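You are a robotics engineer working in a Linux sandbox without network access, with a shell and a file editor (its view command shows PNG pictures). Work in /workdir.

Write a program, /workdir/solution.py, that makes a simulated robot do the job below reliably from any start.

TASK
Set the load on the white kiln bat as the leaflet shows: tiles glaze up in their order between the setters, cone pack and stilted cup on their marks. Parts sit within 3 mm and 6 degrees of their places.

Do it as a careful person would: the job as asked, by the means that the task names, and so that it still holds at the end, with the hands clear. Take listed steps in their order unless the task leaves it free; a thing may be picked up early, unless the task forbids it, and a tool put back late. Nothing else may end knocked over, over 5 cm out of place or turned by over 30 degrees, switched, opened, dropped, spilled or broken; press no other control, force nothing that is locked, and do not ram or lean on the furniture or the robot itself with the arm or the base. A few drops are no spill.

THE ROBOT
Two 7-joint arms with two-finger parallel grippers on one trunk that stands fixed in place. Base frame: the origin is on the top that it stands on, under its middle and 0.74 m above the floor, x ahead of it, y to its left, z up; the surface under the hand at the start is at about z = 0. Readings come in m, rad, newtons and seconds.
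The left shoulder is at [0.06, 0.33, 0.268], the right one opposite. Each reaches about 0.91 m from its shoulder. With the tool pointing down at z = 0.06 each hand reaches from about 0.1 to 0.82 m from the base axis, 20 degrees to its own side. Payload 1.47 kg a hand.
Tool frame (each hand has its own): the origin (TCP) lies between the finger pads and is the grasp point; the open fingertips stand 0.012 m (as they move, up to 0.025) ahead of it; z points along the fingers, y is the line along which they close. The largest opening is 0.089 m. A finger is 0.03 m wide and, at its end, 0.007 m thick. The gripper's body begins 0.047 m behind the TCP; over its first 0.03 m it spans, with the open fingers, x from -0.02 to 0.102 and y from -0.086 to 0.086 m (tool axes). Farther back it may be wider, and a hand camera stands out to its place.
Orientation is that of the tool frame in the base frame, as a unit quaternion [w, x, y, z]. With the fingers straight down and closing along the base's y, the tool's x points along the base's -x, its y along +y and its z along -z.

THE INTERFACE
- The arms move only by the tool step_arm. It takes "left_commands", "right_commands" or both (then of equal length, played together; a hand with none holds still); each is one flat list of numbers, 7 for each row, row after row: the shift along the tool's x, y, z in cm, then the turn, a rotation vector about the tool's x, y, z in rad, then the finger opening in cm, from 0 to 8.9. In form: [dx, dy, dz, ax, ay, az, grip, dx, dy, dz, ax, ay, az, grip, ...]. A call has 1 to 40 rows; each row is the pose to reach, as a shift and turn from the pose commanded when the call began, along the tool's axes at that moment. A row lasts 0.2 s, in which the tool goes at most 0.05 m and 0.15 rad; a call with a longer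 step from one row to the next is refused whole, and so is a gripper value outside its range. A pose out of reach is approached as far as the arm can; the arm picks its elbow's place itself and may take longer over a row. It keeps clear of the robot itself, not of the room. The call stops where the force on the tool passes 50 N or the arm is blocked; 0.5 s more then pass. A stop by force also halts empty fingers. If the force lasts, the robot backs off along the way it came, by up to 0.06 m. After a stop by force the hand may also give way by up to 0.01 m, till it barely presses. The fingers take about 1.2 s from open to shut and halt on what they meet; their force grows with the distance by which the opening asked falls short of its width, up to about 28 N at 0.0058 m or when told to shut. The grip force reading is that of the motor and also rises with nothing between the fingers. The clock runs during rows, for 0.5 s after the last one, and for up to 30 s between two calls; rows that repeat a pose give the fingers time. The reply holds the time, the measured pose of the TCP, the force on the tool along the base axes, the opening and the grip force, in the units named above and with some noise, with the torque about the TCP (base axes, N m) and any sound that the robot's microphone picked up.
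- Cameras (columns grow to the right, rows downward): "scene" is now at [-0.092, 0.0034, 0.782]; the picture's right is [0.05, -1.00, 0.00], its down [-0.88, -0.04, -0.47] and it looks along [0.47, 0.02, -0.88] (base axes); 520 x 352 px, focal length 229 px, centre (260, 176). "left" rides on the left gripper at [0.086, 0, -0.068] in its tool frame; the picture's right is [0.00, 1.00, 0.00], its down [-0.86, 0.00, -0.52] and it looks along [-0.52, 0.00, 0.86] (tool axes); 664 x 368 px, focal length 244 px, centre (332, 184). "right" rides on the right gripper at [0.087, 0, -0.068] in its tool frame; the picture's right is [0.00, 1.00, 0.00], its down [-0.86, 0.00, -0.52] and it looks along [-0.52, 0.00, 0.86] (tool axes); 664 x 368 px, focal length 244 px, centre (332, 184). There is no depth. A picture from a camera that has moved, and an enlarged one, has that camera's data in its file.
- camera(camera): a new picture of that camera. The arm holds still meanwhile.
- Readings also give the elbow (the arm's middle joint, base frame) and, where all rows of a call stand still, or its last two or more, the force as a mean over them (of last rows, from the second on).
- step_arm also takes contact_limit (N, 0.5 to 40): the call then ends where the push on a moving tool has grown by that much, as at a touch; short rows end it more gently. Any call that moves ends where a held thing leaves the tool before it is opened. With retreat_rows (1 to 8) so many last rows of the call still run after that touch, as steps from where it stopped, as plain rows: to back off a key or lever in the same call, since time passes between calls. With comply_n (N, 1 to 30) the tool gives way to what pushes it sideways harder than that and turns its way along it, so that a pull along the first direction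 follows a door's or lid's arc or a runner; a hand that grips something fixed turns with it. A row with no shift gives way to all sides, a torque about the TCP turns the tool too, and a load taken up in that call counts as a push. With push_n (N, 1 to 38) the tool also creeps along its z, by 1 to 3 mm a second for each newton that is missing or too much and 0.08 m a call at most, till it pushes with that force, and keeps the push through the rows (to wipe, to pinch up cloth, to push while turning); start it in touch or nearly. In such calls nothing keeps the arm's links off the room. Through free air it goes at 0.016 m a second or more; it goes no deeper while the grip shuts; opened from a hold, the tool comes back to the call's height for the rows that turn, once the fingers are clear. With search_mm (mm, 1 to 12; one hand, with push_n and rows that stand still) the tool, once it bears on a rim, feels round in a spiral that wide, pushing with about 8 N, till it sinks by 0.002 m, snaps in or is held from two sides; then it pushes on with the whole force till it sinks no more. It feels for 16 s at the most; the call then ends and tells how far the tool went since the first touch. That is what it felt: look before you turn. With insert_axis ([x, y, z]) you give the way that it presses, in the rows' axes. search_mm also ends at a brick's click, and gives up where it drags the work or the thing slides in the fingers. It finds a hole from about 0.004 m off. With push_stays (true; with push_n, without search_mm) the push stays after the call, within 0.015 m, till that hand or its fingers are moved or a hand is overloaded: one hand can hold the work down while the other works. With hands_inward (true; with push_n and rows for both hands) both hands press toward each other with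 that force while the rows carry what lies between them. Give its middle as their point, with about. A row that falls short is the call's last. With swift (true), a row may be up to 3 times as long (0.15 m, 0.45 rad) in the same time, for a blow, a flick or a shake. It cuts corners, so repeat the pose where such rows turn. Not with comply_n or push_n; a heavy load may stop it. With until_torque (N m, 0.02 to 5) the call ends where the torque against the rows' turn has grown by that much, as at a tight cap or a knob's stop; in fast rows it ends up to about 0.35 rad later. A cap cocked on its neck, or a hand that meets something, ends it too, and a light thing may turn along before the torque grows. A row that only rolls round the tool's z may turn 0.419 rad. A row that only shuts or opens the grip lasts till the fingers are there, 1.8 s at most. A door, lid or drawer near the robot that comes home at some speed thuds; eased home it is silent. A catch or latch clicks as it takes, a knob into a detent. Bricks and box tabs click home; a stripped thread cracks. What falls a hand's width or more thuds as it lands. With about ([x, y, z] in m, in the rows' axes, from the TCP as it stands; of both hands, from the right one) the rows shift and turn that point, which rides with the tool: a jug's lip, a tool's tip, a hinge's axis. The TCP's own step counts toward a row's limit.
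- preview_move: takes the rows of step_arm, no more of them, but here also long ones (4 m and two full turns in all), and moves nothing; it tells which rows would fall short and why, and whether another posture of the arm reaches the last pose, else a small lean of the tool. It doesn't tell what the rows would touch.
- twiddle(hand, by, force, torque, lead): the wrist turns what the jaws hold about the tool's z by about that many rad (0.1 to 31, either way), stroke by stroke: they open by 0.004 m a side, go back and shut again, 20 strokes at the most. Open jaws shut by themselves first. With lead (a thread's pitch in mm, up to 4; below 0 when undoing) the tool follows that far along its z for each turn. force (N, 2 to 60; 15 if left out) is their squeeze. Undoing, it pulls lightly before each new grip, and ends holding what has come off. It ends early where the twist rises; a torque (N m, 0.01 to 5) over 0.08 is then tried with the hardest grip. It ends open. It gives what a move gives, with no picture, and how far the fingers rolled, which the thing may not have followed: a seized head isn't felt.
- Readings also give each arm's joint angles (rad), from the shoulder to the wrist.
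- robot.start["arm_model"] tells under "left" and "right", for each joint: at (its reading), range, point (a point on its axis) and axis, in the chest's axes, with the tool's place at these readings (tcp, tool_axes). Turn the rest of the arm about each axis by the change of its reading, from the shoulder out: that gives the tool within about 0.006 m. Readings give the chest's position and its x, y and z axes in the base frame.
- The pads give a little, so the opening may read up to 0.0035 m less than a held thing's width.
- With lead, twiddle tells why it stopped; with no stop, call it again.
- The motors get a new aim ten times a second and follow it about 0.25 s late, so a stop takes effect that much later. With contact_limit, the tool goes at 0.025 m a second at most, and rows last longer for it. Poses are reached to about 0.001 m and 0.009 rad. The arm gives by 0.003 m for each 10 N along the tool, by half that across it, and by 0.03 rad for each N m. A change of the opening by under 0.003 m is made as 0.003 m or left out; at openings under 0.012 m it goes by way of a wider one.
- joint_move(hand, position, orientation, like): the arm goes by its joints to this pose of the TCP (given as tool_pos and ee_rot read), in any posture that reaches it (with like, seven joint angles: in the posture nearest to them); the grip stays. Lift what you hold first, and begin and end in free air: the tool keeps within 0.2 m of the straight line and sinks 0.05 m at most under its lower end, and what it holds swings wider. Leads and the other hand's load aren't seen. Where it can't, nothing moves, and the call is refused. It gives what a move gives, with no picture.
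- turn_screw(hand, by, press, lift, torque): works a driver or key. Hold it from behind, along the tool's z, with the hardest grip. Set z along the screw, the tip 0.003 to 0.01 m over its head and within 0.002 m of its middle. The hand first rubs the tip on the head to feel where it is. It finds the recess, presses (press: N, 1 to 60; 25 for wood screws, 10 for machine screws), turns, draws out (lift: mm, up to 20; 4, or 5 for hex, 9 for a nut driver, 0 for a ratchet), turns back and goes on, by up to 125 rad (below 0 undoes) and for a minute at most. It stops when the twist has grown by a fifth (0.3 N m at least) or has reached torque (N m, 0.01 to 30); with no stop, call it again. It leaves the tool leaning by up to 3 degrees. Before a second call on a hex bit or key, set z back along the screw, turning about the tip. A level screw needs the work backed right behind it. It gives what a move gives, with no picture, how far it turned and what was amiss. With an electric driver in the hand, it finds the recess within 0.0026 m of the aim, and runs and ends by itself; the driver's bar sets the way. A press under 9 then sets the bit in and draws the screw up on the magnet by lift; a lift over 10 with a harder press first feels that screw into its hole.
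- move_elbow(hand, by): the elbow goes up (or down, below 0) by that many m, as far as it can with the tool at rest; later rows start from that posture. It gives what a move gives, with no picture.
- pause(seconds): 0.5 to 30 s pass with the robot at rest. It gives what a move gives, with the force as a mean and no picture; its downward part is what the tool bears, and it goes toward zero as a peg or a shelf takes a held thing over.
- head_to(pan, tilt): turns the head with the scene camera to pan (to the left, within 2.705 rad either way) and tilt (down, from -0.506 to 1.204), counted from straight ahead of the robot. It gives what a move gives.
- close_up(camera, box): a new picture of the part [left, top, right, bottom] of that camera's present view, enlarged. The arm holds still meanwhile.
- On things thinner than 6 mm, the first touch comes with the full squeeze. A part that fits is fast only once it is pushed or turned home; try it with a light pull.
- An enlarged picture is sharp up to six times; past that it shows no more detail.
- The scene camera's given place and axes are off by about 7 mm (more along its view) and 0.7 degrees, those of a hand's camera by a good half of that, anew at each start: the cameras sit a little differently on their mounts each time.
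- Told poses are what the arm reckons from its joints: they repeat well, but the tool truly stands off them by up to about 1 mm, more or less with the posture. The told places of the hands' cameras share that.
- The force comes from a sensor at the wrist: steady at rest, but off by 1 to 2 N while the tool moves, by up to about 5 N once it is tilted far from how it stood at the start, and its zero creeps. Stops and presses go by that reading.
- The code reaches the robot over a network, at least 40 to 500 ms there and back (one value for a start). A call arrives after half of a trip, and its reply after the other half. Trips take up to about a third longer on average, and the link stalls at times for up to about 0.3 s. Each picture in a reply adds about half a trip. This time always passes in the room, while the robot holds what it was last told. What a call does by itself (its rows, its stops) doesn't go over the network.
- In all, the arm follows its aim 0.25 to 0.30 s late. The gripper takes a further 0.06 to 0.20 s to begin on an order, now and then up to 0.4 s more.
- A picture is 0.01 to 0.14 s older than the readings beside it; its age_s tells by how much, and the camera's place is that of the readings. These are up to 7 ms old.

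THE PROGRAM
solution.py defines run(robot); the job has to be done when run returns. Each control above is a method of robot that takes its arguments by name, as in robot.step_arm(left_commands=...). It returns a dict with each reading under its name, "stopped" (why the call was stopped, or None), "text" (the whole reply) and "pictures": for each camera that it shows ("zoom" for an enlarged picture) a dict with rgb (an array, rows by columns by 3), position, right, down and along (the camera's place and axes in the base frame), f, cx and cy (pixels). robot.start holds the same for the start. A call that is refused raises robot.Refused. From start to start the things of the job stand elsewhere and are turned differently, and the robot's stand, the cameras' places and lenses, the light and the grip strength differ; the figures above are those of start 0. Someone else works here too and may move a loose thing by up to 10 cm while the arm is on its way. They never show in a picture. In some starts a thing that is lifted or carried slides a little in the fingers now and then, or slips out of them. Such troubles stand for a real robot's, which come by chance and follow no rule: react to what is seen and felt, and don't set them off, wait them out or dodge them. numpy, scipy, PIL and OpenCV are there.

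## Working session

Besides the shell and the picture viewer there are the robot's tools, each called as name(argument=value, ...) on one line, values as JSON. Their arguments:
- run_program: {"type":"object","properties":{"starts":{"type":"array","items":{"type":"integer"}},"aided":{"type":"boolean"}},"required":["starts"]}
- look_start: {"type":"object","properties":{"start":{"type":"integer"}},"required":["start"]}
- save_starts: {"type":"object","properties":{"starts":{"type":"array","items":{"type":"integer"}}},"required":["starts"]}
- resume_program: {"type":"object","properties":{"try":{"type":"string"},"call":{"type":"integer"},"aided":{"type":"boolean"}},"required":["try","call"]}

Start 0 reads:
time_s: 0.0
left_tool_pos: [0.357, 0.1611, 0.3519]
left_ee_rot: [0.0, 0.0, 1.0, 0.0]
left_force: [0.0, 0.0, 0.0]
left_wrist_torque: [0.0, 0.0, 0.0]
left_finger_gap: 0.0888
left_grasp_force: 0.1
left_joint angles: [1.075, -0.513, -0.414, 2.119, -0.199, 1.501, -2.417]
left_elbow: [0.0298, 0.43, 0.5469]
right_tool_pos: [0.3505, -0.1747, 0.3256]
right_ee_rot: [0.0, 0.0, 1.0, 0.0]
right_force: [0.0, 0.0, 0.0]
right_wrist_torque: [0.0, 0.0, 0.0]
right_finger_gap: 0.0888
right_grasp_force: 0.1
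right_joint angles: [1.068, -0.574, -0.429, 2.229, -0.23, 1.447, -2.412]
right_elbow: [0.0219, -0.4449, 0.5399]
chest position: [0.0001, -0.0, 0.268]
chest axes: [[1.0, 0.0, 0.0], [0.0, 1.0, 0.0], [0.0, 0.0, 1.0]]
head pan, tilt: [0.049, 1.084]
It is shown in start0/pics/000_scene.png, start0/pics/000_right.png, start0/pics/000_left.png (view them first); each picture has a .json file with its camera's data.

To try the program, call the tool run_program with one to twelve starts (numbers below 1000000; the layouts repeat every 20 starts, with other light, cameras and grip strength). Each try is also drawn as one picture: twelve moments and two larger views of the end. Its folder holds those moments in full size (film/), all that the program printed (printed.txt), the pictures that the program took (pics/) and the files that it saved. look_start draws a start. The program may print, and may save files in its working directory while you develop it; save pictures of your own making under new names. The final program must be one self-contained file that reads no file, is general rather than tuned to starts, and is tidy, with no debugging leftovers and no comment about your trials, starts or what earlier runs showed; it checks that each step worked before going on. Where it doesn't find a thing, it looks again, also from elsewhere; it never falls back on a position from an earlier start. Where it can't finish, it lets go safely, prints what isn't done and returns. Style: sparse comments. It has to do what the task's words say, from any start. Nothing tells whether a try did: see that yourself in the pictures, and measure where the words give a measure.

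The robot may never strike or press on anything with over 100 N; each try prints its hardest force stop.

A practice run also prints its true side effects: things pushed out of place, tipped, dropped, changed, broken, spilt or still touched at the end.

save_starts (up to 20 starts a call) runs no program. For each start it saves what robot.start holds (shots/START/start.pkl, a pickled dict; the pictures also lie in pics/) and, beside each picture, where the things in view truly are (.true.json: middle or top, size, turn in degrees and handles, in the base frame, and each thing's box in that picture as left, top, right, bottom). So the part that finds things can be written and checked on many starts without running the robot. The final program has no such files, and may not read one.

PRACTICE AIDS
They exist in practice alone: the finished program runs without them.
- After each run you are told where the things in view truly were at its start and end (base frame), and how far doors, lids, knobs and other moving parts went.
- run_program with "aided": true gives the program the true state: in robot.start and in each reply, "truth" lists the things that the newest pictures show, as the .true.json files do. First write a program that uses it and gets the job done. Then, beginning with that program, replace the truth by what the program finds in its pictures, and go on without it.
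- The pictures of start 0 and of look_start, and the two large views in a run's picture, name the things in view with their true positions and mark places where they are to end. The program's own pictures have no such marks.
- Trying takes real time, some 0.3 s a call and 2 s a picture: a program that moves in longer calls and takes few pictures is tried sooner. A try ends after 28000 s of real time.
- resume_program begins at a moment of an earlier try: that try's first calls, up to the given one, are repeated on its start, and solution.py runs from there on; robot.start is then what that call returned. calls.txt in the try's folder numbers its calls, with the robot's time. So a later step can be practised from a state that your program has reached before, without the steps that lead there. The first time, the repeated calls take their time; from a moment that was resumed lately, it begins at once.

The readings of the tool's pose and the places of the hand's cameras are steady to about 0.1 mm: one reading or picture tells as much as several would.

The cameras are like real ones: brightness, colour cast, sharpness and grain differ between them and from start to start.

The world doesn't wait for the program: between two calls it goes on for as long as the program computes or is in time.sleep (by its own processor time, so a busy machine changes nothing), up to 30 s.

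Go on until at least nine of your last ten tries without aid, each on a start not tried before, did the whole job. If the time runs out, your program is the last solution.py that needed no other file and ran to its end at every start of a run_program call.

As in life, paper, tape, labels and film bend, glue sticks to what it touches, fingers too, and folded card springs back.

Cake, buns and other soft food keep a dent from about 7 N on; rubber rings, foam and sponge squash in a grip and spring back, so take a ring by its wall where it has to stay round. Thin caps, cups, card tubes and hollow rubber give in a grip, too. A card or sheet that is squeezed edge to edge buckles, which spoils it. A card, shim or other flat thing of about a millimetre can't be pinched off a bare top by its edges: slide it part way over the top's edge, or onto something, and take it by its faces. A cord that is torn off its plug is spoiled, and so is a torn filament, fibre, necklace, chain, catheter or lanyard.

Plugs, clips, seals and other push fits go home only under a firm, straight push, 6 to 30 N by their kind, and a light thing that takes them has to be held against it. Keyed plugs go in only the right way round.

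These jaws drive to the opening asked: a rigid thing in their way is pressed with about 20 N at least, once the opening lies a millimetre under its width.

```bash
cd /workdir; ls -laR . | head -50; cat start0/pics/*.json
```

```text
.:
total 16
drwxr-xr-x  4 agent agent 4096 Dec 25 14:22 .
drwxr-xr-x 22 root  root  4096 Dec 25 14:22 ..
drwxr-xr-x  2 agent agent 4096 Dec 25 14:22 pics
drwxr-xr-x  3 agent agent 4096 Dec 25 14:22 start0

./pics:
total 8
drwxr-xr-x 2 agent agent 4096 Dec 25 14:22 .
drwxr-xr-x 4 agent agent 4096 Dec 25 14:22 ..

./start0:
total 12
drwxr-xr-x 3 agent agent 4096 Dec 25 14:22 .
drwxr-xr-x 4 agent agent 4096 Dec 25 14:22 ..
drwxr-xr-x 2 agent agent 4096 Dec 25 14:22 pics

./start0/pics:
total 1056
drwxr-xr-x 2 agent agent   4096 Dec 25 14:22 .
drwxr-xr-x 3 agent agent   4096 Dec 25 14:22 ..
-rw-r--r-- 1 agent agent    191 Jan  1  1970 000_left.json
-rw-r--r-- 1 agent agent 373217 Jan  1  1970 000_left.png
-rw-r--r-- 1 agent agent    198 Jan  1  1970 000_right.json
-rw-r--r-- 1 agent agent 392436 Jan  1  1970 000_right.png
-rw-r--r-- 1 agent agent    196 Jan  1  1970 000_scene.json
-rw-r--r-- 1 agent agent 290628 Jan  1  1970 000_scene.png
{"position": [0.27, 0.1613, 0.4198], "right": [0.0012, 1.0, -0.0013], "down": [0.856, -0.0004, 0.517], "along": [0.517, -0.0018, -0.856], "f": 244.2, "cx": 332.0, "cy": 184.0, "age_s": 0.109}{"position": [0.2645, -0.1747, 0.3922], "right": [0.0012, 1.0, -0.0008], "down": [0.8561, -0.0006, 0.5168], "along": [0.5168, -0.0013, -0.8561], "f": 244.2, "cx": 332.0, "cy": 184.0, "age_s": 0.124}{"position": [-0.092, 0.0034, 0.782], "right": [0.0491, -0.9988, 0.0], "down": [-0.8823, -0.0434, -0.4687], "along": [0.4681, 0.023, -0.8834], "f": 229.0, "cx": 260.0, "cy": 176.0, "age_s": 0.096}
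```

View /workdir/start0/pics/000_scene.png

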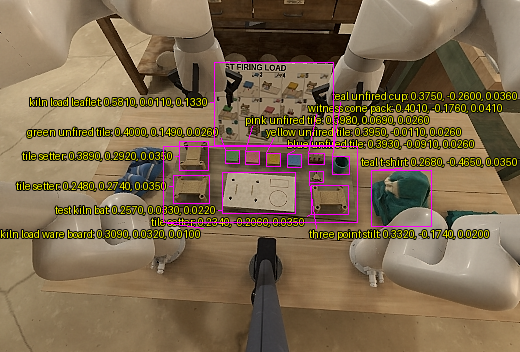

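View /workdir/start0/pics/000_right.png

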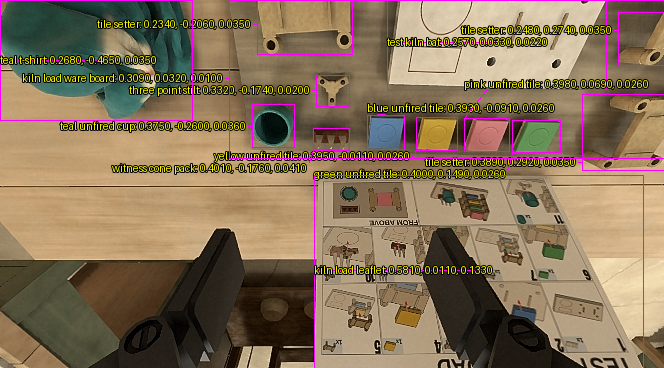

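View /workdir/start0/pics/000_left.png

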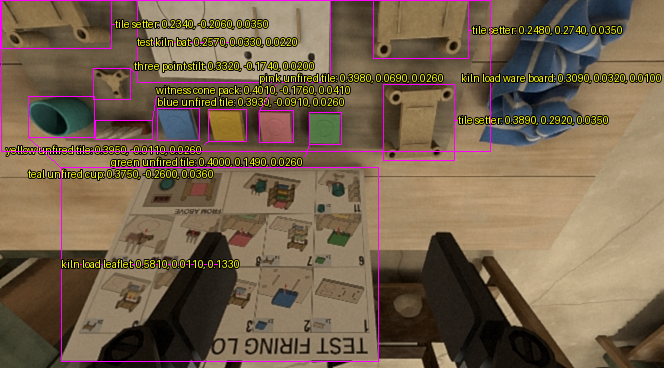

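save_starts(starts=[0,1,2,3,4,5,6,7,8,9,10,11,12,13,14,15,16,17,18,19])

```text
shots/0: start.pkl, pics/000_scene.true.json, pics/000_right.true.json, pics/000_left.true.json
shots/1: start.pkl, pics/000_scene.true.json, pics/000_right.true.json, pics/000_left.true.json
shots/2: start.pkl, pics/000_scene.true.json, pics/000_right.true.json, pics/000_left.true.json
shots/3: start.pkl, pics/000_scene.true.json, pics/000_right.true.json, pics/000_left.true.json
shots/4: start.pkl, pics/000_scene.true.json, pics/000_right.true.json, pics/000_left.true.json
shots/5: start.pkl, pics/000_scene.true.json, pics/000_right.true.json, pics/000_left.true.json
shots/6: start.pkl, pics/000_scene.true.json, pics/000_right.true.json, pics/000_left.true.json
shots/7: start.pkl, pics/000_scene.true.json, pics/000_right.true.json, pics/000_left.true.json
shots/8: start.pkl, pics/000_scene.true.json, pics/000_right.true.json, pics/000_left.true.json
shots/9: start.pkl, pics/000_scene.true.json, pics/000_right.true.json, pics/000_left.true.json
shots/10: start.pkl, pics/000_scene.true.json, pics/000_right.true.json, pics/000_left.true.json
shots/11: start.pkl, pics/000_scene.true.json, pics/000_right.true.json, pics/000_left.true.json
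shots/12: start.pkl, pics/000_scene.true.json, pics/000_right.true.json, pics/000_left.true.json
shots/13: start.pkl, pics/000_scene.true.json, pics/000_right.true.json, pics/000_left.true.json
shots/14: start.pkl, pics/000_scene.true.json, pics/000_right.true.json, pics/000_left.true.json
shots/15: start.pkl, pics/000_scene.true.json, pics/000_right.true.json, pics/000_left.true.json
shots/16: start.pkl, pics/000_scene.true.json, pics/000_right.true.json, pics/000_left.true.json
shots/17: start.pkl, pics/000_scene.true.json, pics/000_right.true.json, pics/000_left.true.json
shots/18: start.pkl, pics/000_scene.true.json, pics/000_right.true.json, pics/000_left.true.json
shots/19: start.pkl, pics/000_scene.true.json, pics/000_right.true.json, pics/000_left.true.json
```

look_start(start=1)

```text
time_s: 0.0
left_tool_pos: [0.3589, 0.1569, 0.3391]
left_ee_rot: [-0.001, -0.001, 1.0, 0.0]
left_force: [0.0, 0.0, 0.0]
left_wrist_torque: [0.0, 0.0, 0.0]
left_finger_gap: 0.089
left_grasp_force: 0.0
left_joint angles: [1.077, -0.503, -0.417, 2.149, -0.197, 1.463, -2.414]
left_elbow: [0.031, 0.428, 0.548]
right_tool_pos: [0.3443, -0.1867, 0.3613]
right_ee_rot: [0.0, 0.0, 1.0, 0.0]
right_force: [0.0, 0.0, 0.0]
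right_wrist_torque: [0.0, 0.0, 0.0]
right_finger_gap: 0.089
right_grasp_force: 0.0
right_joint angles: [1.047, -0.597, -0.403, 2.145, -0.222, 1.555, -2.429]
right_elbow: [0.0158, -0.448, 0.5381]
chest position: [-0.0, -0.0001, 0.2681]
chest axes: [[1.0, 0.0004, 0.0], [-0.0004, 1.0, 0.0], [0.0, 0.0, 1.0]]
head pan, tilt: [-0.052, 1.096]
pictures: runs/002_start1/pics/000_scene.png, runs/002_start1/pics/000_right.png, runs/002_start1/pics/000_left.png
```

```bash
cd /workdir; ls -R shots/0 runs; cat shots/0/pics/000_scene.true.json; echo; python3 -c "
import pickle
d=pickle.load(open('shots/0/start.pkl','rb'))
for k,v in d.items():
    if k=='pictures':
        for c,p in v.items(): print(c,{a:(b if a!='rgb' else b.shape) for a,b in p.items()})
    else: print(k,v)
"; nproc; free -g; python3 -V; pip list 2>/dev/null
```

```text
runs:
002_start1

runs/002_start1:
pics

runs/002_start1/pics:
000_left.json
000_left.png
000_right.json
000_right.png
000_scene.json
000_scene.png

shots/0:
pics
start.pkl

shots/0/pics:
000_left.json
000_left.png
000_left.true.json
000_right.json
000_right.png
000_right.true.json
000_scene.json
000_scene.png
000_scene.true.json
{"time_s": 0.0, "things": [{"name": "test kiln bat", "centre": [0.257, 0.033, 0.022], "size": [0.25, 0.136, 0.019], "yaw": -92.0, "tilt": 0, "foot_top_z": [0.012, 0.031], "box": [222, 172, 295, 213]}, {"name": "blue unfired tile", "centre": [0.393, -0.091, 0.026], "size": [0.05, 0.05, 0.012], "yaw": -92.0, "tilt": 0, "foot_top_z": [0.02, 0.032], "box": [287, 154, 301, 167]}, {"name": "tile setter", "centre": [0.248, 0.274, 0.035], "size": [0.109, 0.091, 0.045], "yaw": -88.0, "tilt": 0, "foot_top_z": [0.012, 0.057], "box": [173, 175, 209, 203]}, {"name": "yellow unfired tile", "centre": [0.395, -0.011, 0.026], "size": [0.05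, 0.05, 0.012], "yaw": -92.0, "tilt": 0, "foot_top_z": [0.02, 0.032], "box": [266, 153, 280, 166]}, {"name": "tile setter", "centre": [0.389, 0.292, 0.035], "size": [0.109, 0.091, 0.045], "yaw": -177.0, "tilt": 0, "foot_top_z": [0.012, 0.057], "box": [179, 141, 208, 170]}, {"name": "green unfired tile", "centre": [0.4, 0.149, 0.026], "size": [0.05, 0.05, 0.012], "yaw": -92.0, "tilt": 0, "foot_top_z": [0.02, 0.032], "box": [225, 150, 239, 163]}, {"name": "tile setter", "centre": [0.234, -0.206, 0.035], "size": [0.109, 0.091, 0.045], "yaw": -87.0, "tilt": 0, "foot_top_z": [0.012, 0.057], "box": [311, 185, 348, 214]}, {"name": "pink unfired tile", "centre": [0.398, 0.069, 0.026], "size": [0.05, 0.05, 0.012], "yaw": -92.0, "tilt": 0, "foot_top_z": [0.02, 0.032], "box": [245, 151, 259, 164]}, {"name": "witness cone pack", "centre": [0.401, -0.176, 0.041], "size": [0.056, 0.022, 0.058], "yaw": -92.0, "tilt": 0, "foot_top_z": [0.012, 0.07], "box": [308, 153, 324, 164]}, {"name": "three point stilt", "centre": [0.332, -0.174, 0.02], "size": [0.051, 0.044, 0.015], "yaw": -92.0, "tilt": 0, "foot_top_z": [0.012, 0.027], "box": [309, 171, 323, 182]}, {"name": "teal unfired cup", "centre": [0.375, -0.26, 0.036], "size": [0.054, 0.051, 0.048], "yaw": -92.0, "tilt": 0, "foot_top_z": [0.012, 0.06], "box": [332, 156, 349, 174]}, {"name": "kiln load ware board", "centre": [0.309, 0.032, 0.01], "size": [0.68, 0.26, 0.02], "yaw": -92.0, "tilt": 0, "foot_top_z": [0.0, 0.02], "box": [163, 146, 357, 222]}, {"name": "kiln load leaflet", "centre": [0.581, 0.011, 0.133], "size": [0.42, 0.193, 0.265], "yaw": -89.0, "tilt": 0, "foot_top_z": [0.0, 0.265], "box": [214, 62, 333, 145]}, {"name": "teal t-shirt", "centre": [0.268, -0.465, 0.035], "corners": [[0.159, -0.396, 0.003], [0.278, -0.578, 0.01],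 [0.376, -0.524, 0.004], [0.29, -0.375, 0.012]], "top_z": 0.129, "own_corners": [[0.188, -0.459, 0.002], [0.267, -0.439, 0.001], [0.286, -0.563, 0.001], [0.208, -0.392, 0.003]], "lies_open": 0.18, "neck": [0.361, -0.517, 0.002], "box": [371, 170, 431, 226]}]}
stopped None
text time_s: 0.0
left_tool_pos: [0.357, 0.1611, 0.3519]
left_ee_rot: [0.0, 0.0, 1.0, 0.0]
left_force: [0.0, 0.0, 0.0]
left_wrist_torque: [0.0, 0.0, 0.0]
left_finger_gap: 0.0888
left_grasp_force: 0.1
left_joint angles: [1.075, -0.513, -0.414, 2.119, -0.199, 1.501, -2.417]
left_elbow: [0.0298, 0.43, 0.5469]
right_tool_pos: [0.3505, -0.1747, 0.3256]
right_ee_rot: [0.0, 0.0, 1.0, 0.0]
right_force: [0.0, 0.0, 0.0]
right_wrist_torque: [0.0, 0.0, 0.0]
right_finger_gap: 0.0888
right_grasp_force: 0.1
right_joint angles: [1.068, -0.574, -0.429, 2.229, -0.23, 1.447, -2.412]
right_elbow: [0.0219, -0.4449, 0.5399]
chest position: [0.0001, -0.0, 0.268]
chest axes: [[1.0, 0.0, 0.0], [0.0, 1.0, 0.0], [0.0, 0.0, 1.0]]
head pan, tilt: [0.049, 1.084]
time_s 0.0
left_tool_pos [0.357, 0.1611, 0.3519]
left_ee_rot [0.0, 0.0, 1.0, 0.0]
left_force [0.0, 0.0, 0.0]
left_wrist_torque [0.0, 0.0, 0.0]
left_finger_gap 0.0888
left_grasp_force 0.1
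left_joint angles [1.075, -0.513, -0.414, 2.119, -0.199, 1.501, -2.417]
left_elbow [0.0298, 0.43, 0.5469]
right_tool_pos [0.3505, -0.1747, 0.3256]
right_ee_rot [0.0, 0.0, 1.0, 0.0]
right_force [0.0, 0.0, 0.0]
right_wrist_torque [0.0, 0.0, 0.0]
right_finger_gap 0.0888
right_grasp_force 0.1
right_joint angles [1.068, -0.574, -0.429, 2.229, -0.23, 1.447, -2.412]
right_elbow [0.0219, -0.4449, 0.5399]
chest position [0.0001, -0.0, 0.268]
chest axes [[1.0, 0.0, 0.0], [0.0, 1.0, 0.0], [0.0, 0.0, 1.0]]
head pan, tilt [0.049, 1.084]
scene {'position': array([-0.092 ,  0.0034,  0.782 ]), 'right': array([ 0.0491, -0.9988,  0.    ]), 'down': array([-0.8823, -0.0434, -0.4687]), 'along': array([ 0.4681,  0.023 , -0.8834]), 'f': 229.0, 'cx': 260.0, 'cy': 176.0, 'age_s': 0.096, 'rgb': (352, 520, 3)}
right {'position': array([ 0.2645, -0.1747,  0.3922]), 'right': array([ 1.2e-03,  1.0e+00, -8.0e-04]), 'down': array([ 8.561e-01, -6.000e-04,  5.168e-01]), 'along': array([ 0.5168, -0.0013, -0.8561]), 'f': 244.2, 'cx': 332.0, 'cy': 184.0, 'age_s': 0.124, 'rgb': (368, 664, 3)}
left {'position': array([0.27  , 0.1613, 0.4198]), 'right': array([ 0.0012,  1.    , -0.0013]), 'down': array([ 8.56e-01, -4.00e-04,  5.17e-01]), 'along': array([ 0.517 , -0.0018, -0.856 ]), 'f': 244.2, 'cx': 332.0, 'cy': 184.0, 'age_s': 0.109, 'rgb': (368, 664, 3)}
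arm_model {'left': {'at': [1.07547, -0.51382, -0.41329, 2.119, -0.19897, 1.50098, -2.41711], 'range': [[-3.05433, 3.05433], [-2.02458, 2.05949], [-3.05433, 3.05433], [-0.05236, 3.15905], [-3.05433, 3.05433], [-1.65806, 3.10669], [-3.05433, 3.05433]], 'point': [[0.06, 0.33, 0.0], [0.06, 0.33, 0.0], [-0.0085, 0.4567, 0.2552], [0.03, 0.4299, 0.2788], [0.2999, 0.2114, 0.3307], [0.2999, 0.2114, 0.3307], [0.3568, 0.161, 0.2337]], 'axis': [[0.0, 0.0, -1.0], [0.8798, 0.4754, 0.0], [0.2337, -0.4324, -0.8709], [0.6394, 0.7431, -0.1974], [-0.7469, 0.6613, 0.0697], [0.6629, 0.7487, -0.0002], [0.0001, 0.0001, 1.0]], 'slides': [False, False, False, False, False, False, False], 'tcp': [0.3568, 0.161, 0.0839], 'tool_axes': [[-1.0, 0.0001, 0.0001], [0.0001, 1.0, -0.0001], [-0.0001, -0.0001, -1.0]]}, 'right': {'at': [1.06779, -0.57439, -0.4297, 2.22966, -0.23003, 1.4467, -2.41205], 'range': [[-3.05433, 3.05433], [-2.02458, 2.05949], [-3.05433, 3.05433], [-0.05236, 3.15905], [-3.05433, 3.05433], [-1.65806, 3.10669], [-3.05433, 3.05433]], 'point': [[0.06, -0.33, 0.0], [0.06, -0.33, 0.0], [-0.0167, -0.4695, 0.246], [0.0217, -0.4449, 0.272], [0.2939, -0.2254, 0.3045], [0.2939, -0.2254, 0.3045], [0.3506, -0.1747, 0.2076]], 'axis': [[0.0, 0.0, 1.0], [-0.8761, 0.4821, 0.0], [-0.2619, -0.476, 0.8396], [-0.6278, 0.7448, 0.2264], [0.7399, 0.6612, -0.1235], [-0.6663, 0.7457, 0.0002], [0.0, 0.0003, -1.0]], 'slides': [False, False, False, False, False, False, False], 'tcp': [0.3506, -0.1747, 0.0578], 'tool_axes': [[-1.0, 0.0003, 0.0], [0.0003, 1.0, 0.0003], [0.0, 0.0003, -1.0]]}}
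2
               total        used        free      shared  buff/cache   available
Mem:               3           0           3           0           0           3
Swap:              0           0           0
Python 3.13.15
```

View /workdir/runs/002_start1/pics/000_scene.png

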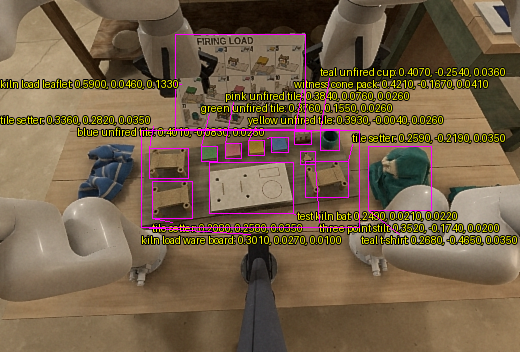

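```bash
cd /workdir; cat > lay.py <<'E'
import json,numpy as np
for s in range(20):
    T={}
    th=json.load(open(f'shots/{s}/pics/000_scene.true.json'))['things']
    print('---',s)
    for t in th:
        print('  ',t['name'],t['centre'],t.get('size'),t.get('yaw'),t.get('tilt'),t.get('foot_top_z'))
E
python3 lay.py > lay.txt; head -100 lay.txt
python3 -c "
from PIL import Image
W=Image.new('RGB',(5*400,4*300))
for s in range(20):
    im=Image.open(f'shots/{s}/pics/000_scene.png').crop((130,20,390,230)).resize((400,300),Image.LANCZOS)
    W.paste(im,((s%5)*400,(s//5)*300))
W.save('pics/all_scene.png')
"
```

```text
--- 0
   test kiln bat [0.257, 0.033, 0.022] [0.25, 0.136, 0.019] -92.0 0 [0.012, 0.031]
   blue unfired tile [0.393, -0.091, 0.026] [0.05, 0.05, 0.012] -92.0 0 [0.02, 0.032]
   tile setter [0.248, 0.274, 0.035] [0.109, 0.091, 0.045] -88.0 0 [0.012, 0.057]
   yellow unfired tile [0.395, -0.011, 0.026] [0.05, 0.05, 0.012] -92.0 0 [0.02, 0.032]
   tile setter [0.389, 0.292, 0.035] [0.109, 0.091, 0.045] -177.0 0 [0.012, 0.057]
   green unfired tile [0.4, 0.149, 0.026] [0.05, 0.05, 0.012] -92.0 0 [0.02, 0.032]
   tile setter [0.234, -0.206, 0.035] [0.109, 0.091, 0.045] -87.0 0 [0.012, 0.057]
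   pink unfired tile [0.398, 0.069, 0.026] [0.05, 0.05, 0.012] -92.0 0 [0.02, 0.032]
   witness cone pack [0.401, -0.176, 0.041] [0.056, 0.022, 0.058] -92.0 0 [0.012, 0.07]
   three point stilt [0.332, -0.174, 0.02] [0.051, 0.044, 0.015] -92.0 0 [0.012, 0.027]
   teal unfired cup [0.375, -0.26, 0.036] [0.054, 0.051, 0.048] -92.0 0 [0.012, 0.06]
   kiln load ware board [0.309, 0.032, 0.01] [0.68, 0.26, 0.02] -92.0 0 [0.0, 0.02]
   kiln load leaflet [0.581, 0.011, 0.133] [0.42, 0.193, 0.265] -89.0 0 [0.0, 0.265]
   teal t-shirt [0.268, -0.465, 0.035] None None None None
--- 1
   test kiln bat [0.249, 0.021, 0.022] [0.25, 0.136, 0.019] -84.0 0 [0.012, 0.031]
   blue unfired tile [0.401, -0.083, 0.026] [0.05, 0.05, 0.012] -84.0 0 [0.02, 0.032]
   tile setter [0.208, 0.258, 0.035] [0.109, 0.091, 0.045] -80.0 0 [0.012, 0.057]
   yellow unfired tile [0.393, -0.004, 0.026] [0.05, 0.05, 0.012] -84.0 0 [0.02, 0.032]
   tile setter [0.336, 0.282, 0.035] [0.109, 0.091, 0.045] -90.0 0 [0.012, 0.057]
   green unfired tile [0.376, 0.155, 0.026] [0.05, 0.05, 0.012] -84.0 0 [0.02, 0.032]
   tile setter [0.259, -0.219, 0.035] [0.109, 0.091, 0.045] -79.0 0 [0.012, 0.057]
   pink unfired tile [0.384, 0.076, 0.026] [0.05, 0.05, 0.012] -84.0 0 [0.02, 0.032]
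   witness cone pack [0.421, -0.167, 0.041] [0.056, 0.022, 0.058] -84.0 0 [0.012, 0.07]
   three point stilt [0.352, -0.174, 0.02] [0.051, 0.044, 0.015] -84.0 0 [0.012, 0.027]
   teal unfired cup [0.407, -0.254, 0.036] [0.054, 0.051, 0.048] -84.0 0 [0.012, 0.06]
   kiln load leaflet [0.59, 0.046, 0.133] [0.42, 0.193, 0.265] -91.0 0 [0.0, 0.265]
   kiln load ware board [0.301, 0.027, 0.01] [0.68, 0.26, 0.02] -84.0 0 [0.0, 0.02]
   teal t-shirt [0.268, -0.465, 0.035] None None None None
--- 2
   test kiln bat [0.312, 0.121, 0.022] [0.25, 0.136, 0.019] -90.0 0 [0.012, 0.031]
   blue unfired tile [0.452, 0.002, 0.026] [0.05, 0.05, 0.012] -90.0 0 [0.02, 0.032]
   tile setter [0.294, 0.361, 0.035] [0.109, 0.091, 0.045] -86.0 0 [0.012, 0.057]
   yellow unfired tile [0.452, 0.082, 0.026] [0.05, 0.05, 0.012] -90.0 0 [0.02, 0.032]
   tile setter [0.424, 0.372, 0.035] [0.109, 0.091, 0.045] -96.0 0 [0.012, 0.057]
   green unfired tile [0.451, 0.242, 0.026] [0.05, 0.05, 0.012] -90.0 0 [0.02, 0.032]
   tile setter [0.297, -0.119, 0.035] [0.109, 0.091, 0.045] -85.0 0 [0.012, 0.057]
   pink unfired tile [0.451, 0.162, 0.026] [0.05, 0.05, 0.012] -90.0 0 [0.02, 0.032]
   witness cone pack [0.463, -0.083, 0.041] [0.056, 0.022, 0.058] -90.0 0 [0.012, 0.07]
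   three point stilt [0.396, -0.085, 0.02] [0.051, 0.044, 0.015] 60.0 0 [0.012, 0.027]
   teal unfired cup [0.437, -0.186, 0.036] [0.054, 0.051, 0.048] 8.0 0 [0.012, 0.06]
   kiln load ware board [0.364, 0.121, 0.01] [0.68, 0.26, 0.02] -90.0 0 [0.0, 0.02]
   kiln load leaflet [0.637, 0.158, 0.133] [0.42, 0.193, 0.265] -92.0 0 [0.0, 0.265]
   teal t-shirt [0.318, -0.365, 0.035] None None None None
--- 3
   test kiln bat [0.301, 0.021, 0.022] [0.25, 0.136, 0.019] -91.0 0 [0.012, 0.031]
   blue unfired tile [0.439, -0.101, 0.026] [0.05, 0.05, 0.012] -91.0 0 [0.02, 0.032]
   tile setter [0.289, 0.261, 0.035] [0.109, 0.091, 0.045] -87.0 0 [0.012, 0.057]
   yellow unfired tile [0.441, -0.021, 0.026] [0.05, 0.05, 0.012] -91.0 0 [0.02, 0.032]
   tile setter [0.429, 0.31, 0.035] [0.109, 0.091, 0.045] 24.0 0 [0.012, 0.057]
   green unfired tile [0.443, 0.139, 0.026] [0.05, 0.05, 0.012] -91.0 0 [0.02, 0.032]
   tile setter [0.282, -0.218, 0.035] [0.109, 0.091, 0.045] -86.0 0 [0.012, 0.057]
   pink unfired tile [0.442, 0.059, 0.026] [0.05, 0.05, 0.012] -91.0 0 [0.02, 0.032]
   witness cone pack [0.443, -0.171, 0.041] [0.056, 0.022, 0.058] -78.0 0 [0.012, 0.07]
   three point stilt [0.379, -0.185, 0.02] [0.051, 0.044, 0.015] -91.0 0 [0.012, 0.027]
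   teal unfired cup [0.424, -0.271, 0.036] [0.054, 0.051, 0.048] -91.0 0 [0.012, 0.06]
   kiln load leaflet [0.625, 0.018, 0.133] [0.42, 0.193, 0.265] -92.0 0 [0.0, 0.265]
   kiln load ware board [0.353, 0.02, 0.01] [0.68, 0.26, 0.02] -91.0 0 [0.0, 0.02]
   teal t-shirt [0.318, -0.465, 0.035] None None None None
   blue towel [0.377, 0.491, 0.019] None None None None
--- 4
   test kiln bat [0.298, -0.025, 0.022] [0.25, 0.136, 0.019] -90.0 0 [0.012, 0.031]
   blue unfired tile [0.438, -0.145, 0.026] [0.05, 0.05, 0.012] -90.0 0 [0.02, 0.032]
   tile setter [0.282, 0.215, 0.035] [0.109, 0.091, 0.045] -86.0 0 [0.012, 0.057]
   yellow unfired tile [0.438, -0.065, 0.026] [0.05, 0.05, 0.012] -90.0 0 [0.02, 0.032]
   tile setter [0.412, 0.225, 0.035] [0.109, 0.091, 0.045] -96.0 0 [0.012, 0.057]
   green unfired tile [0.438, 0.095, 0.026] [0.05, 0.05, 0.012] -90.0 0 [0.02, 0.032]
   tile setter [0.269, -0.258, 0.035] [0.109, 0.091, 0.045] -27.0 0 [0.012, 0.057]
   pink unfired tile [0.438, 0.015, 0.026] [0.05, 0.05, 0.012] -90.0 0 [0.02, 0.032]
   witness cone pack [0.466, -0.222, 0.041] [0.056, 0.022, 0.058] -173.0 0 [0.012, 0.07]
   three point stilt [0.379, -0.23, 0.02] [0.051, 0.044, 0.015] -90.0 0 [0.012, 0.027]
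   teal unfired cup [0.425, -0.315, 0.036] [0.054, 0.051, 0.048] -90.0 0 [0.012, 0.06]
   kiln load leaflet [0.627, -0.096, 0.133] [0.42, 0.193, 0.265] -86.0 0 [0.0, 0.265]
   kiln load ware board [0.35, -0.025, 0.01] [0.68, 0.26, 0.02] -90.0 0 [0.0, 0.02]
   teal t-shirt [0.318, -0.515, 0.035] None None None None
   blue towel [0.377, 0.441, 0.019] None None None None
--- 5
   test kiln bat [0.307, 0.13, 0.022] [0.25, 0.136, 0.019] -92.0 0 [0.012, 0.031]
   blue unfired tile [0.442, 0.005, 0.026] [0.05, 0.05, 0.012] -92.0 0 [0.02, 0.032]
   tile setter [0.301, 0.371, 0.035] [0.109, 0.091, 0.045] -88.0 0 [0.012, 0.057]
   yellow unfired tile [0.446, 0.085, 0.026] [0.05, 0.05, 0.012] -92.0 0 [0.02, 0.032]
   tile setter [0.452, 0.418, 0.035] [0.109, 0.091, 0.045] -15.0 0 [0.012, 0.057]
   green unfired tile [0.452, 0.245, 0.026] [0.05, 0.05, 0.012] -92.0 0 [0.02, 0.032]
   tile setter [0.282, -0.109, 0.035] [0.109, 0.091, 0.045] -87.0 0 [0.012, 0.057]
   pink unfired tile [0.449, 0.165, 0.026] [0.05, 0.05, 0.012] -92.0 0 [0.02, 0.032]
   witness cone pack [0.449, -0.08, 0.041] [0.056, 0.022, 0.058] -92.0 0 [0.012, 0.07]
   three point stilt [0.38, -0.078, 0.02] [0.051, 0.044, 0.015] -92.0 0 [0.012, 0.027]
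   teal unfired cup [0.423, -0.164, 0.036] [0.054, 0.051, 0.048] -92.0 0 [0.012, 0.06]
   kiln load leaflet [0.627, 0.088, 0.133] [0.42, 0.193, 0.265] -89.0 0 [0.0, 0.265]
   kiln load ware board [0.359, 0.128, 0.01] [0.68, 0.26, 0.02] -92.0 0 [0.0, 0.02]
--- 6
   test kiln bat [0.298, 0.025, 0.022] [0.25, 0.136, 0.019] -90.0 0 [0.012, 0.031]
   blue unfired tile [0.438, -0.095, 0.026] [0.05, 0.05, 0.012] -90.0 0 [0.02, 0.032]
   tile setter [0.267, 0.262, 0.035] [0.109, 0.091, 0.045] -72.0 0 [0.012, 0.057]
   yellow unfired tile [0.438, -0.015, 0.026] [0.05, 0.05, 0.012] -90.0 0 [0.02, 0.032]
   tile setter [0.415, 0.248, 0.035] [0.109, 0.091, 0.045] -23.0 0 [0.012, 0.057]
   green unfired tile [0.438, 0.145, 0.026] [0.05, 0.05, 0.012] -90.0 0 [0.02, 0.032]
   tile setter [0.282, -0.215, 0.035] [0.109, 0.091, 0.045] -85.0 0 [0.012, 0.057]
   pink unfired tile [0.438, 0.065, 0.026] [0.05, 0.05, 0.012] -90.0 0 [0.02, 0.032]
```

View /workdir/pics/all_scene.png

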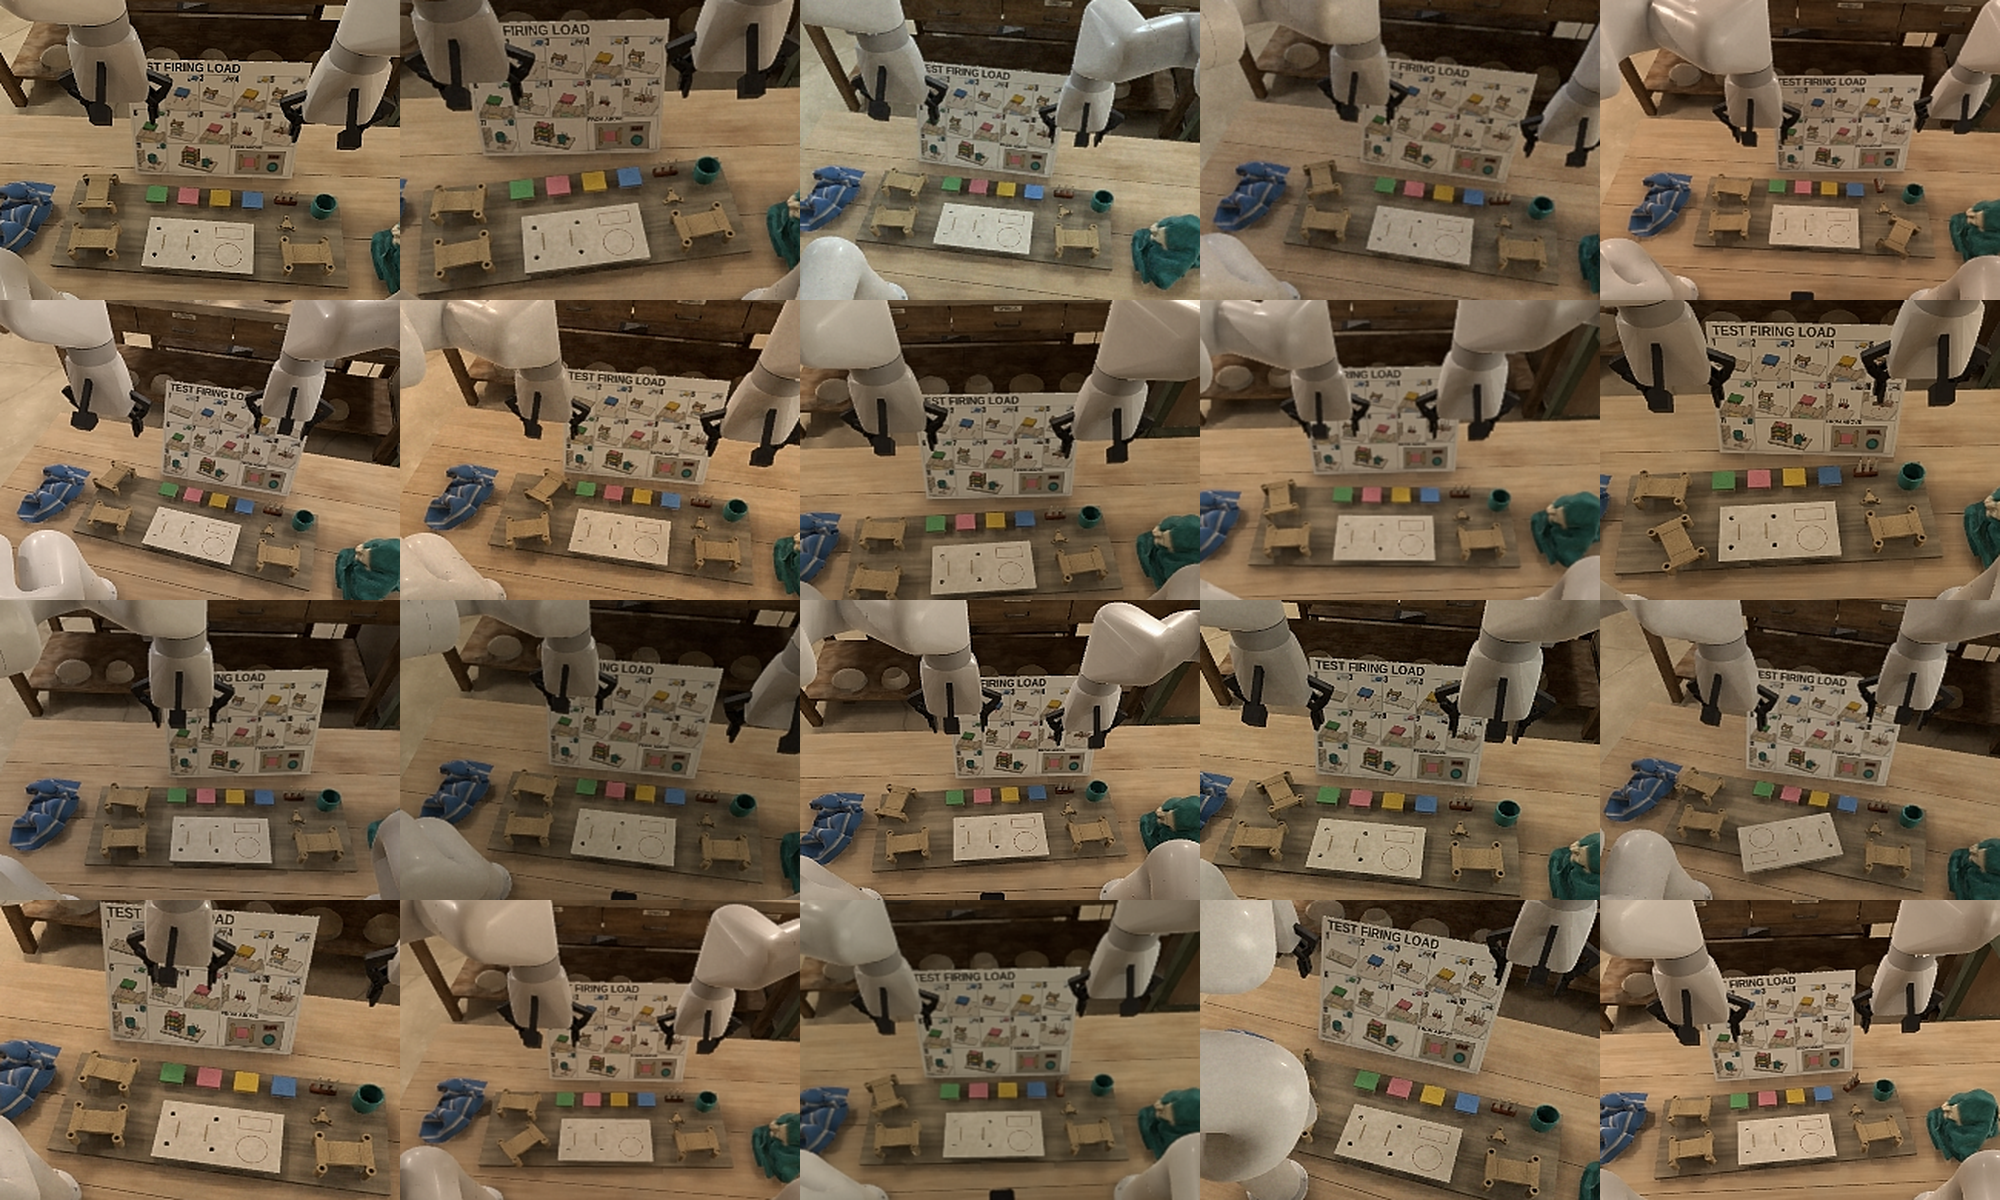

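```bash
cd /workdir; cat > lay.py <<'E'
import json,numpy as np,pickle
for s in range(20):
    th={}
    for c in ['scene','left','right']:
        for t in json.load(open(f'shots/{s}/pics/000_{c}.true.json'))['things']:
            th[(t['name'],tuple(t['centre']))]=t
    th=list(th.values())
    b=[t for t in th if 'board' in t['name']][0]
    a=np.radians(b['yaw']); R=np.array([[np.cos(a),np.sin(a)],[-np.sin(a),np.cos(a)]])
    d=pickle.load(open(f'shots/{s}/start.pkl','rb'))
    out=[]
    for t in th:
        if t is b or 'yaw' not in t: continue
        p=R@(np.array(t['centre'][:2])-b['centre'][:2])
        n=t['name'].split()
        n={'test':'bat','tile':'set','witness':'cone','three':'stilt','teal':'cup','kiln':'leaf'}.get(n[0],n[0][:3])
        out.append(f"{n}({p[0]*1000:.0f},{p[1]*1000:.0f},{(t['yaw']-b['yaw']+180)%360-180:.0f}{'' if t['tilt']==0 else ' T'+str(t['tilt'])})")
    print(s,b['centre'],b['yaw'],' '.join(out))
    print('     f',[round(d['pictures'][c]['f']) for c in ['scene','left','right']],[d['pictures'][c]['rgb'].shape[:2] for c in ['scene','left','right']],d['left_tool_pos'],d['right_tool_pos'],d['chest position'], d['arm_model']['left']['point'][0])
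E
python3 lay.py
cat > solution.py <<'E'
import numpy as np, pickle
from scipy.spatial.transform import Rotation as Ro

def run(robot):
    s=robot.start
    print(s.keys())
    print(s.get('truth'))
    r=robot.step_arm(left_commands=[v for i in range(1,5) for v in [0,0.04*100*i,0,0,0,0,8.9]], right_commands=[v for i in range(1,5) for v in [0,-4*i,0,0,0,0,8.9]])
    print(r['text']); print(r['pictures'].keys())
    r=robot.camera(camera='scene')
    print(r['text']); print(r.keys())
    r=robot.close_up(camera='scene',box=[205,55,345,150])
    print(r['text']); print({k:(v if k!='rgb' else v.shape) for k,v in r['pictures']['zoom'].items()})
    r=robot.close_up(camera='scene',box=[160,130,365,230])
    # left hand above leaflet
    r=robot.joint_move(hand='right',position=[0.33,0.0,0.25],orientation=[0,0,1,0])
    print(r['text'])
    r=robot.camera(camera='right')
    for b in [[200,100,470,250],[200,220,470,368]]:
        r=robot.close_up(camera='right',box=b)
        print(r['text']); print({k:(v if k!='rgb' else v.shape) for k,v in r['pictures']['zoom'].items()})
E
```

```text
0 [0.309, 0.032, 0.01] -92.0 bat(1,-52,0) blu(120,88,0) set(-240,-69,4) yel(40,87,0) set(-263,71,-85) gre(-120,87,0) set(240,-67,5) pin(-40,88,0) cone(205,99,0) stilt(205,30,0) cup(290,76,0) leaf(11,273,3)
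     f [229, 244, 244] [(352, 520), (368, 664), (368, 664)] [0.357, 0.1611, 0.3519] [0.3505, -0.1747, 0.3256] [0.0001, -0.0, 0.268] [0.06, 0.33, 0.0]
1 [0.301, 0.027, 0.01] -84.0 bat(1,-52,0) blu(120,88,0) set(-239,-68,4) yel(40,88,0) set(-250,61,-6) gre(-119,88,0) set(240,-67,5) pin(-40,88,0) cone(205,99,0) stilt(205,30,0) cup(291,76,0) leaf(11,289,-7)
     f [262, 244, 244] [(352, 520), (368, 664), (368, 664)] [0.3589, 0.1569, 0.3391] [0.3443, -0.1867, 0.3613] [-0.0, -0.0001, 0.2681] [0.06, 0.33, 0.0]
2 [0.364, 0.121, 0.01] -90.0 bat(-0,-52,0) blu(119,88,0) set(-240,-70,4) yel(39,88,0) set(-251,60,-6) gre(-121,87,0) set(240,-67,5) pin(-41,87,0) cone(204,99,0) stilt(206,32,150) cup(307,73,98) leaf(-37,273,-2)
     f [207, 244, 244] [(352, 520), (368, 664), (368, 664)] [0.3806, 0.2627, 0.3532] [0.4576, -0.0694, 0.2567] [0.0001, 0.0, 0.2681] [0.06, 0.33, 0.0]
3 [0.353, 0.02, 0.01] -91.0 bat(-0,-52,0) blu(119,88,0) set(-240,-68,4) yel(39,89,0) set(-291,71,115) gre(-121,88,0) set(239,-67,5) pin(-41,88,0) cone(189,93,13) stilt(205,30,0) cup(290,76,0) leaf(-3,272,-1)
     f [223, 244, 244] [(352, 520), (368, 664), (368, 664)] [0.4319, 0.1665, 0.2994] [0.4101, -0.2145, 0.2709] [0.0001, -0.0, 0.268] [0.06, 0.33, 0.0]
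4 [0.35, -0.025, 0.01] -90.0 bat(-0,-52,0) blu(120,88,0) set(-240,-68,4) yel(40,88,0) set(-250,62,-6) gre(-120,88,0) set(233,-81,63) pin(-40,88,0) cone(197,116,-83) stilt(205,29,0) cup(290,75,0) leaf(71,277,4)
     f [194, 244, 244] [(352, 520), (368, 664), (368, 664)] [0.376, 0.1088, 0.3132] [0.4966, -0.3159, 0.2542] [-0.0003, 0.0, 0.268] [0.06, 0.33, 0.0]
5 [0.359, 0.128, 0.01] -92.0 bat(-0,-52,0) blu(120,87,0) set(-241,-66,4) yel(40,88,0) set(-293,83,77) gre(-120,89,0) set(240,-69,5) pin(-40,89,0) cone(205,97,0) stilt(205,28,0) cup(290,74,0) leaf(31,269,3)
     f [198, 244, 244] [(352, 520), (368, 664), (368, 664)] [0.3538, 0.2989, 0.3605] [0.4616, -0.0299, 0.3299] [0.0, -0.0001, 0.268] [0.06, 0.33, 0.0]
6 [0.35, 0.025, 0.01] -90.0 bat(-0,-52,0) blu(120,88,0) set(-237,-83,18) yel(40,88,0) set(-223,65,67) gre(-120,88,0) set(240,-68,5) pin(-40,88,0) cone(205,98,0) stilt(205,29,0) cup(290,75,0) leaf(0,267,3)
     f [211, 244, 244] [(352, 520), (368, 664), (368, 664)] [0.4149, 0.2042, 0.2792] [0.3557, -0.1634, 0.3405] [-0.0, -0.0, 0.268] [0.06, 0.33, 0.0]
7 [0.286, 0.032, 0.01] -89.0 bat(0,-52,0) blu(119,89,0) set(-251,-84,171) yel(39,88,0) set(-251,60,-6) gre(-121,87,0) set(240,-66,5) pin(-41,88,0) cone(204,99,0) stilt(205,31,0) cup(289,77,0) leaf(59,282,-2)
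     f [217, 244, 244] [(352, 520), (368, 664), (368, 664)] [0.3602, 0.1546, 0.36] [0.3436, -0.1867, 0.3434] [-0.0, 0.0001, 0.2681] [0.06, 0.33, 0.0]
8 [0.351, 0.016, 0.01] -93.0 bat(1,-52,0) blu(120,88,0) set(-240,-70,4) yel(39,88,0) set(-285,62,106) gre(-121,87,0) set(241,-66,5) pin(-41,87,0) cone(205,99,0) stilt(205,30,0) cup(304,66,-139) leaf(-14,287,3)
     f [218, 244, 244] [(352, 520), (368, 664), (368, 664)] [0.4477, 0.1183, 0.2801] [0.3679, -0.1339, 0.348] [0.0001, 0.0001, 0.2681] [0.06, 0.33, 0.0]
9 [0.31, 0.033, 0.01] -88.0 bat(0,-52,0) blu(119,89,0) set(-206,-79,115) yel(39,89,0) set(-250,62,-6) gre(-120,88,0) set(240,-67,5) pin(-40,88,0) cone(205,99,0) stilt(204,30,0) cup(300,68,-120) leaf(82,268,-5)
     f [257, 244, 244] [(352, 520), (368, 664), (368, 664)] [0.3584, 0.1576, 0.3335] [0.346, -0.1829, 0.3487] [0.0001, -0.0, 0.2681] [0.06, 0.33, 0.0]
10 [0.342, -0.033, 0.01] -89.0 bat(0,-52,0) blu(120,88,0) set(-240,-68,4) yel(40,88,0) set(-250,62,-6) gre(-119,88,0) set(240,-68,5) pin(-39,88,0) cone(205,98,0) stilt(206,29,0) cup(290,75,0) fol(732,-200,0) fol(727,-192,-2) leaf(52,281,4)
     f [214, 244, 244] [(352, 520), (368, 664), (368, 664)] [0.3881, 0.0518, 0.3531] [0.2949, -0.655, 0.2787] [-0.0, 0.0, 0.268] [0.06, 0.33, 0.0]
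11 [0.294, 0.019, 0.01] -89.0 bat(0,-52,0) blu(121,88,0) set(-240,-68,4) yel(41,88,0) set(-250,61,-6) gre(-119,88,0) set(240,-68,5) pin(-39,88,0) cone(205,98,0) stilt(206,29,0) cup(290,75,0) leaf(-35,268,0)
     f [210, 244, 244] [(352, 520), (368, 664), (368, 664)] [0.4342, 0.1594, 0.2779] [0.3425, -0.1892, 0.3354] [-0.0002, -0.0, 0.2678] [0.06, 0.33, 0.0]
12 [0.31, -0.022, 0.01] -88.0 bat(0,-52,0) blu(120,88,0) set(-240,-69,4) yel(40,88,0) set(-282,74,-107) gre(-120,87,0) set(241,-68,5) pin(-40,87,0) cone(206,98,0) stilt(205,29,0) cup(290,75,0) leaf(94,267,-2)
     f [200, 244, 244] [(352, 520), (368, 664), (368, 664)] [0.3876, 0.0545, 0.3297] [0.4116, -0.2114, 0.254] [0.0, 0.0001, 0.2679] [0.06, 0.33, 0.0]
13 [0.357, 0.136, 0.01] -88.0 bat(0,-52,0) blu(121,87,0) set(-240,-66,4) yel(41,88,0) set(-231,73,-53) gre(-119,89,0) set(240,-70,5) pin(-39,88,0) cone(206,96,0) stilt(206,27,0) cup(310,71,-45) leaf(36,273,0)
     f [247, 244, 244] [(352, 520), (368, 664), (368, 664)] [0.3831, 0.2597, 0.3401] [0.3859, -0.0641, 0.3508] [0.0, -0.0, 0.268] [0.06, 0.33, 0.0]
14 [0.349, 0.129, 0.01] -89.0 bat(-7,-67,-155) blu(120,88,0) set(-240,-68,4) yel(40,88,0) set(-293,54,168) gre(-120,88,0) set(240,-67,5) pin(-40,89,0) cone(205,98,0) stilt(205,29,0) cup(289,75,0) leaf(3,282,3)
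     f [217, 244, 244] [(352, 520), (368, 664), (368, 664)] [0.3841, 0.2585, 0.3375] [0.4608, -0.0428, 0.3385] [-0.0, -0.0002, 0.268] [0.06, 0.33, 0.0]
15 [0.3, 0.031, 0.01] -89.0 bat(0,-52,0) blu(121,88,0) set(-239,-69,4) yel(41,88,0) set(-250,61,-6) gre(-119,88,0) set(241,-67,5) pin(-39,88,0) cone(205,98,0) stilt(206,29,0) cup(290,76,0) leaf(-80,285,2)
     f [267, 244, 244] [(352, 520), (368, 664), (368, 664)] [0.4436, 0.1325, 0.2666] [0.4067, -0.2195, 0.3074] [-0.0001, -0.0, 0.268] [0.06, 0.33, 0.0]
16 [0.337, 0.039, 0.01] -86.0 bat(0,-52,0) blu(119,89,0) set(-217,-75,-138) yel(39,88,0) set(-250,60,-6) gre(-120,87,0) set(241,-66,5) pin(-40,88,0) cone(204,99,0) stilt(205,31,0) cup(290,77,0) leaf(33,278,-1)
     f [198, 244, 244] [(352, 520), (368, 664), (368, 664)] [0.3608, 0.1531, 0.3417] [0.4397, -0.1446, 0.2685] [-0.0001, -0.0001, 0.2678] [0.06, 0.33, 0.0]
17 [0.302, 0.014, 0.01] -91.0 bat(-0,-52,0) blu(120,87,0) set(-240,-68,4) yel(40,88,0) set(-291,73,111) gre(-120,88,0) set(240,-69,5) pin(-40,87,0) cone(187,94,86) stilt(206,29,0) cup(298,91,135) leaf(12,252,0)
     f [208, 244, 244] [(352, 520), (368, 664), (368, 664)] [0.4215, 0.1917, 0.2721] [0.4062, -0.2225, 0.3113] [-0.0, -0.0, 0.2679] [0.06, 0.33, 0.0]
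18 [0.285, 0.122, 0.01] -88.0 bat(0,-52,0) blu(120,88,0) set(-240,-69,4) yel(40,88,0) set(-290,63,115) gre(-120,87,0) set(241,-68,5) pin(-40,87,0) cone(206,98,0) stilt(205,29,0) cup(291,87,6) leaf(-80,294,0)
     f [250, 244, 244] [(352, 520), (368, 664), (368, 664)] [0.3997, 0.399, 0.3134] [0.4617, -0.0294, 0.3369] [-0.0001, -0.0001, 0.2681] [0.06, 0.33, 0.0]
19 [0.342, 0.024, 0.01] -87.0 bat(0,-52,0) blu(120,88,0) set(-239,-70,4) yel(40,88,0) set(-250,60,-6) gre(-121,87,0) set(241,-68,5) pin(-40,87,0) cone(208,118,-141) stilt(205,29,0) cup(290,76,0) leaf(16,284,0)
     f [210, 244, 244] [(352, 520), (368, 664), (368, 664)] [0.3634, 0.1457, 0.3572] [0.4125, -0.2094, 0.3182] [-0.0002, 0.0001, 0.268] [0.06, 0.33, 0.0]
```

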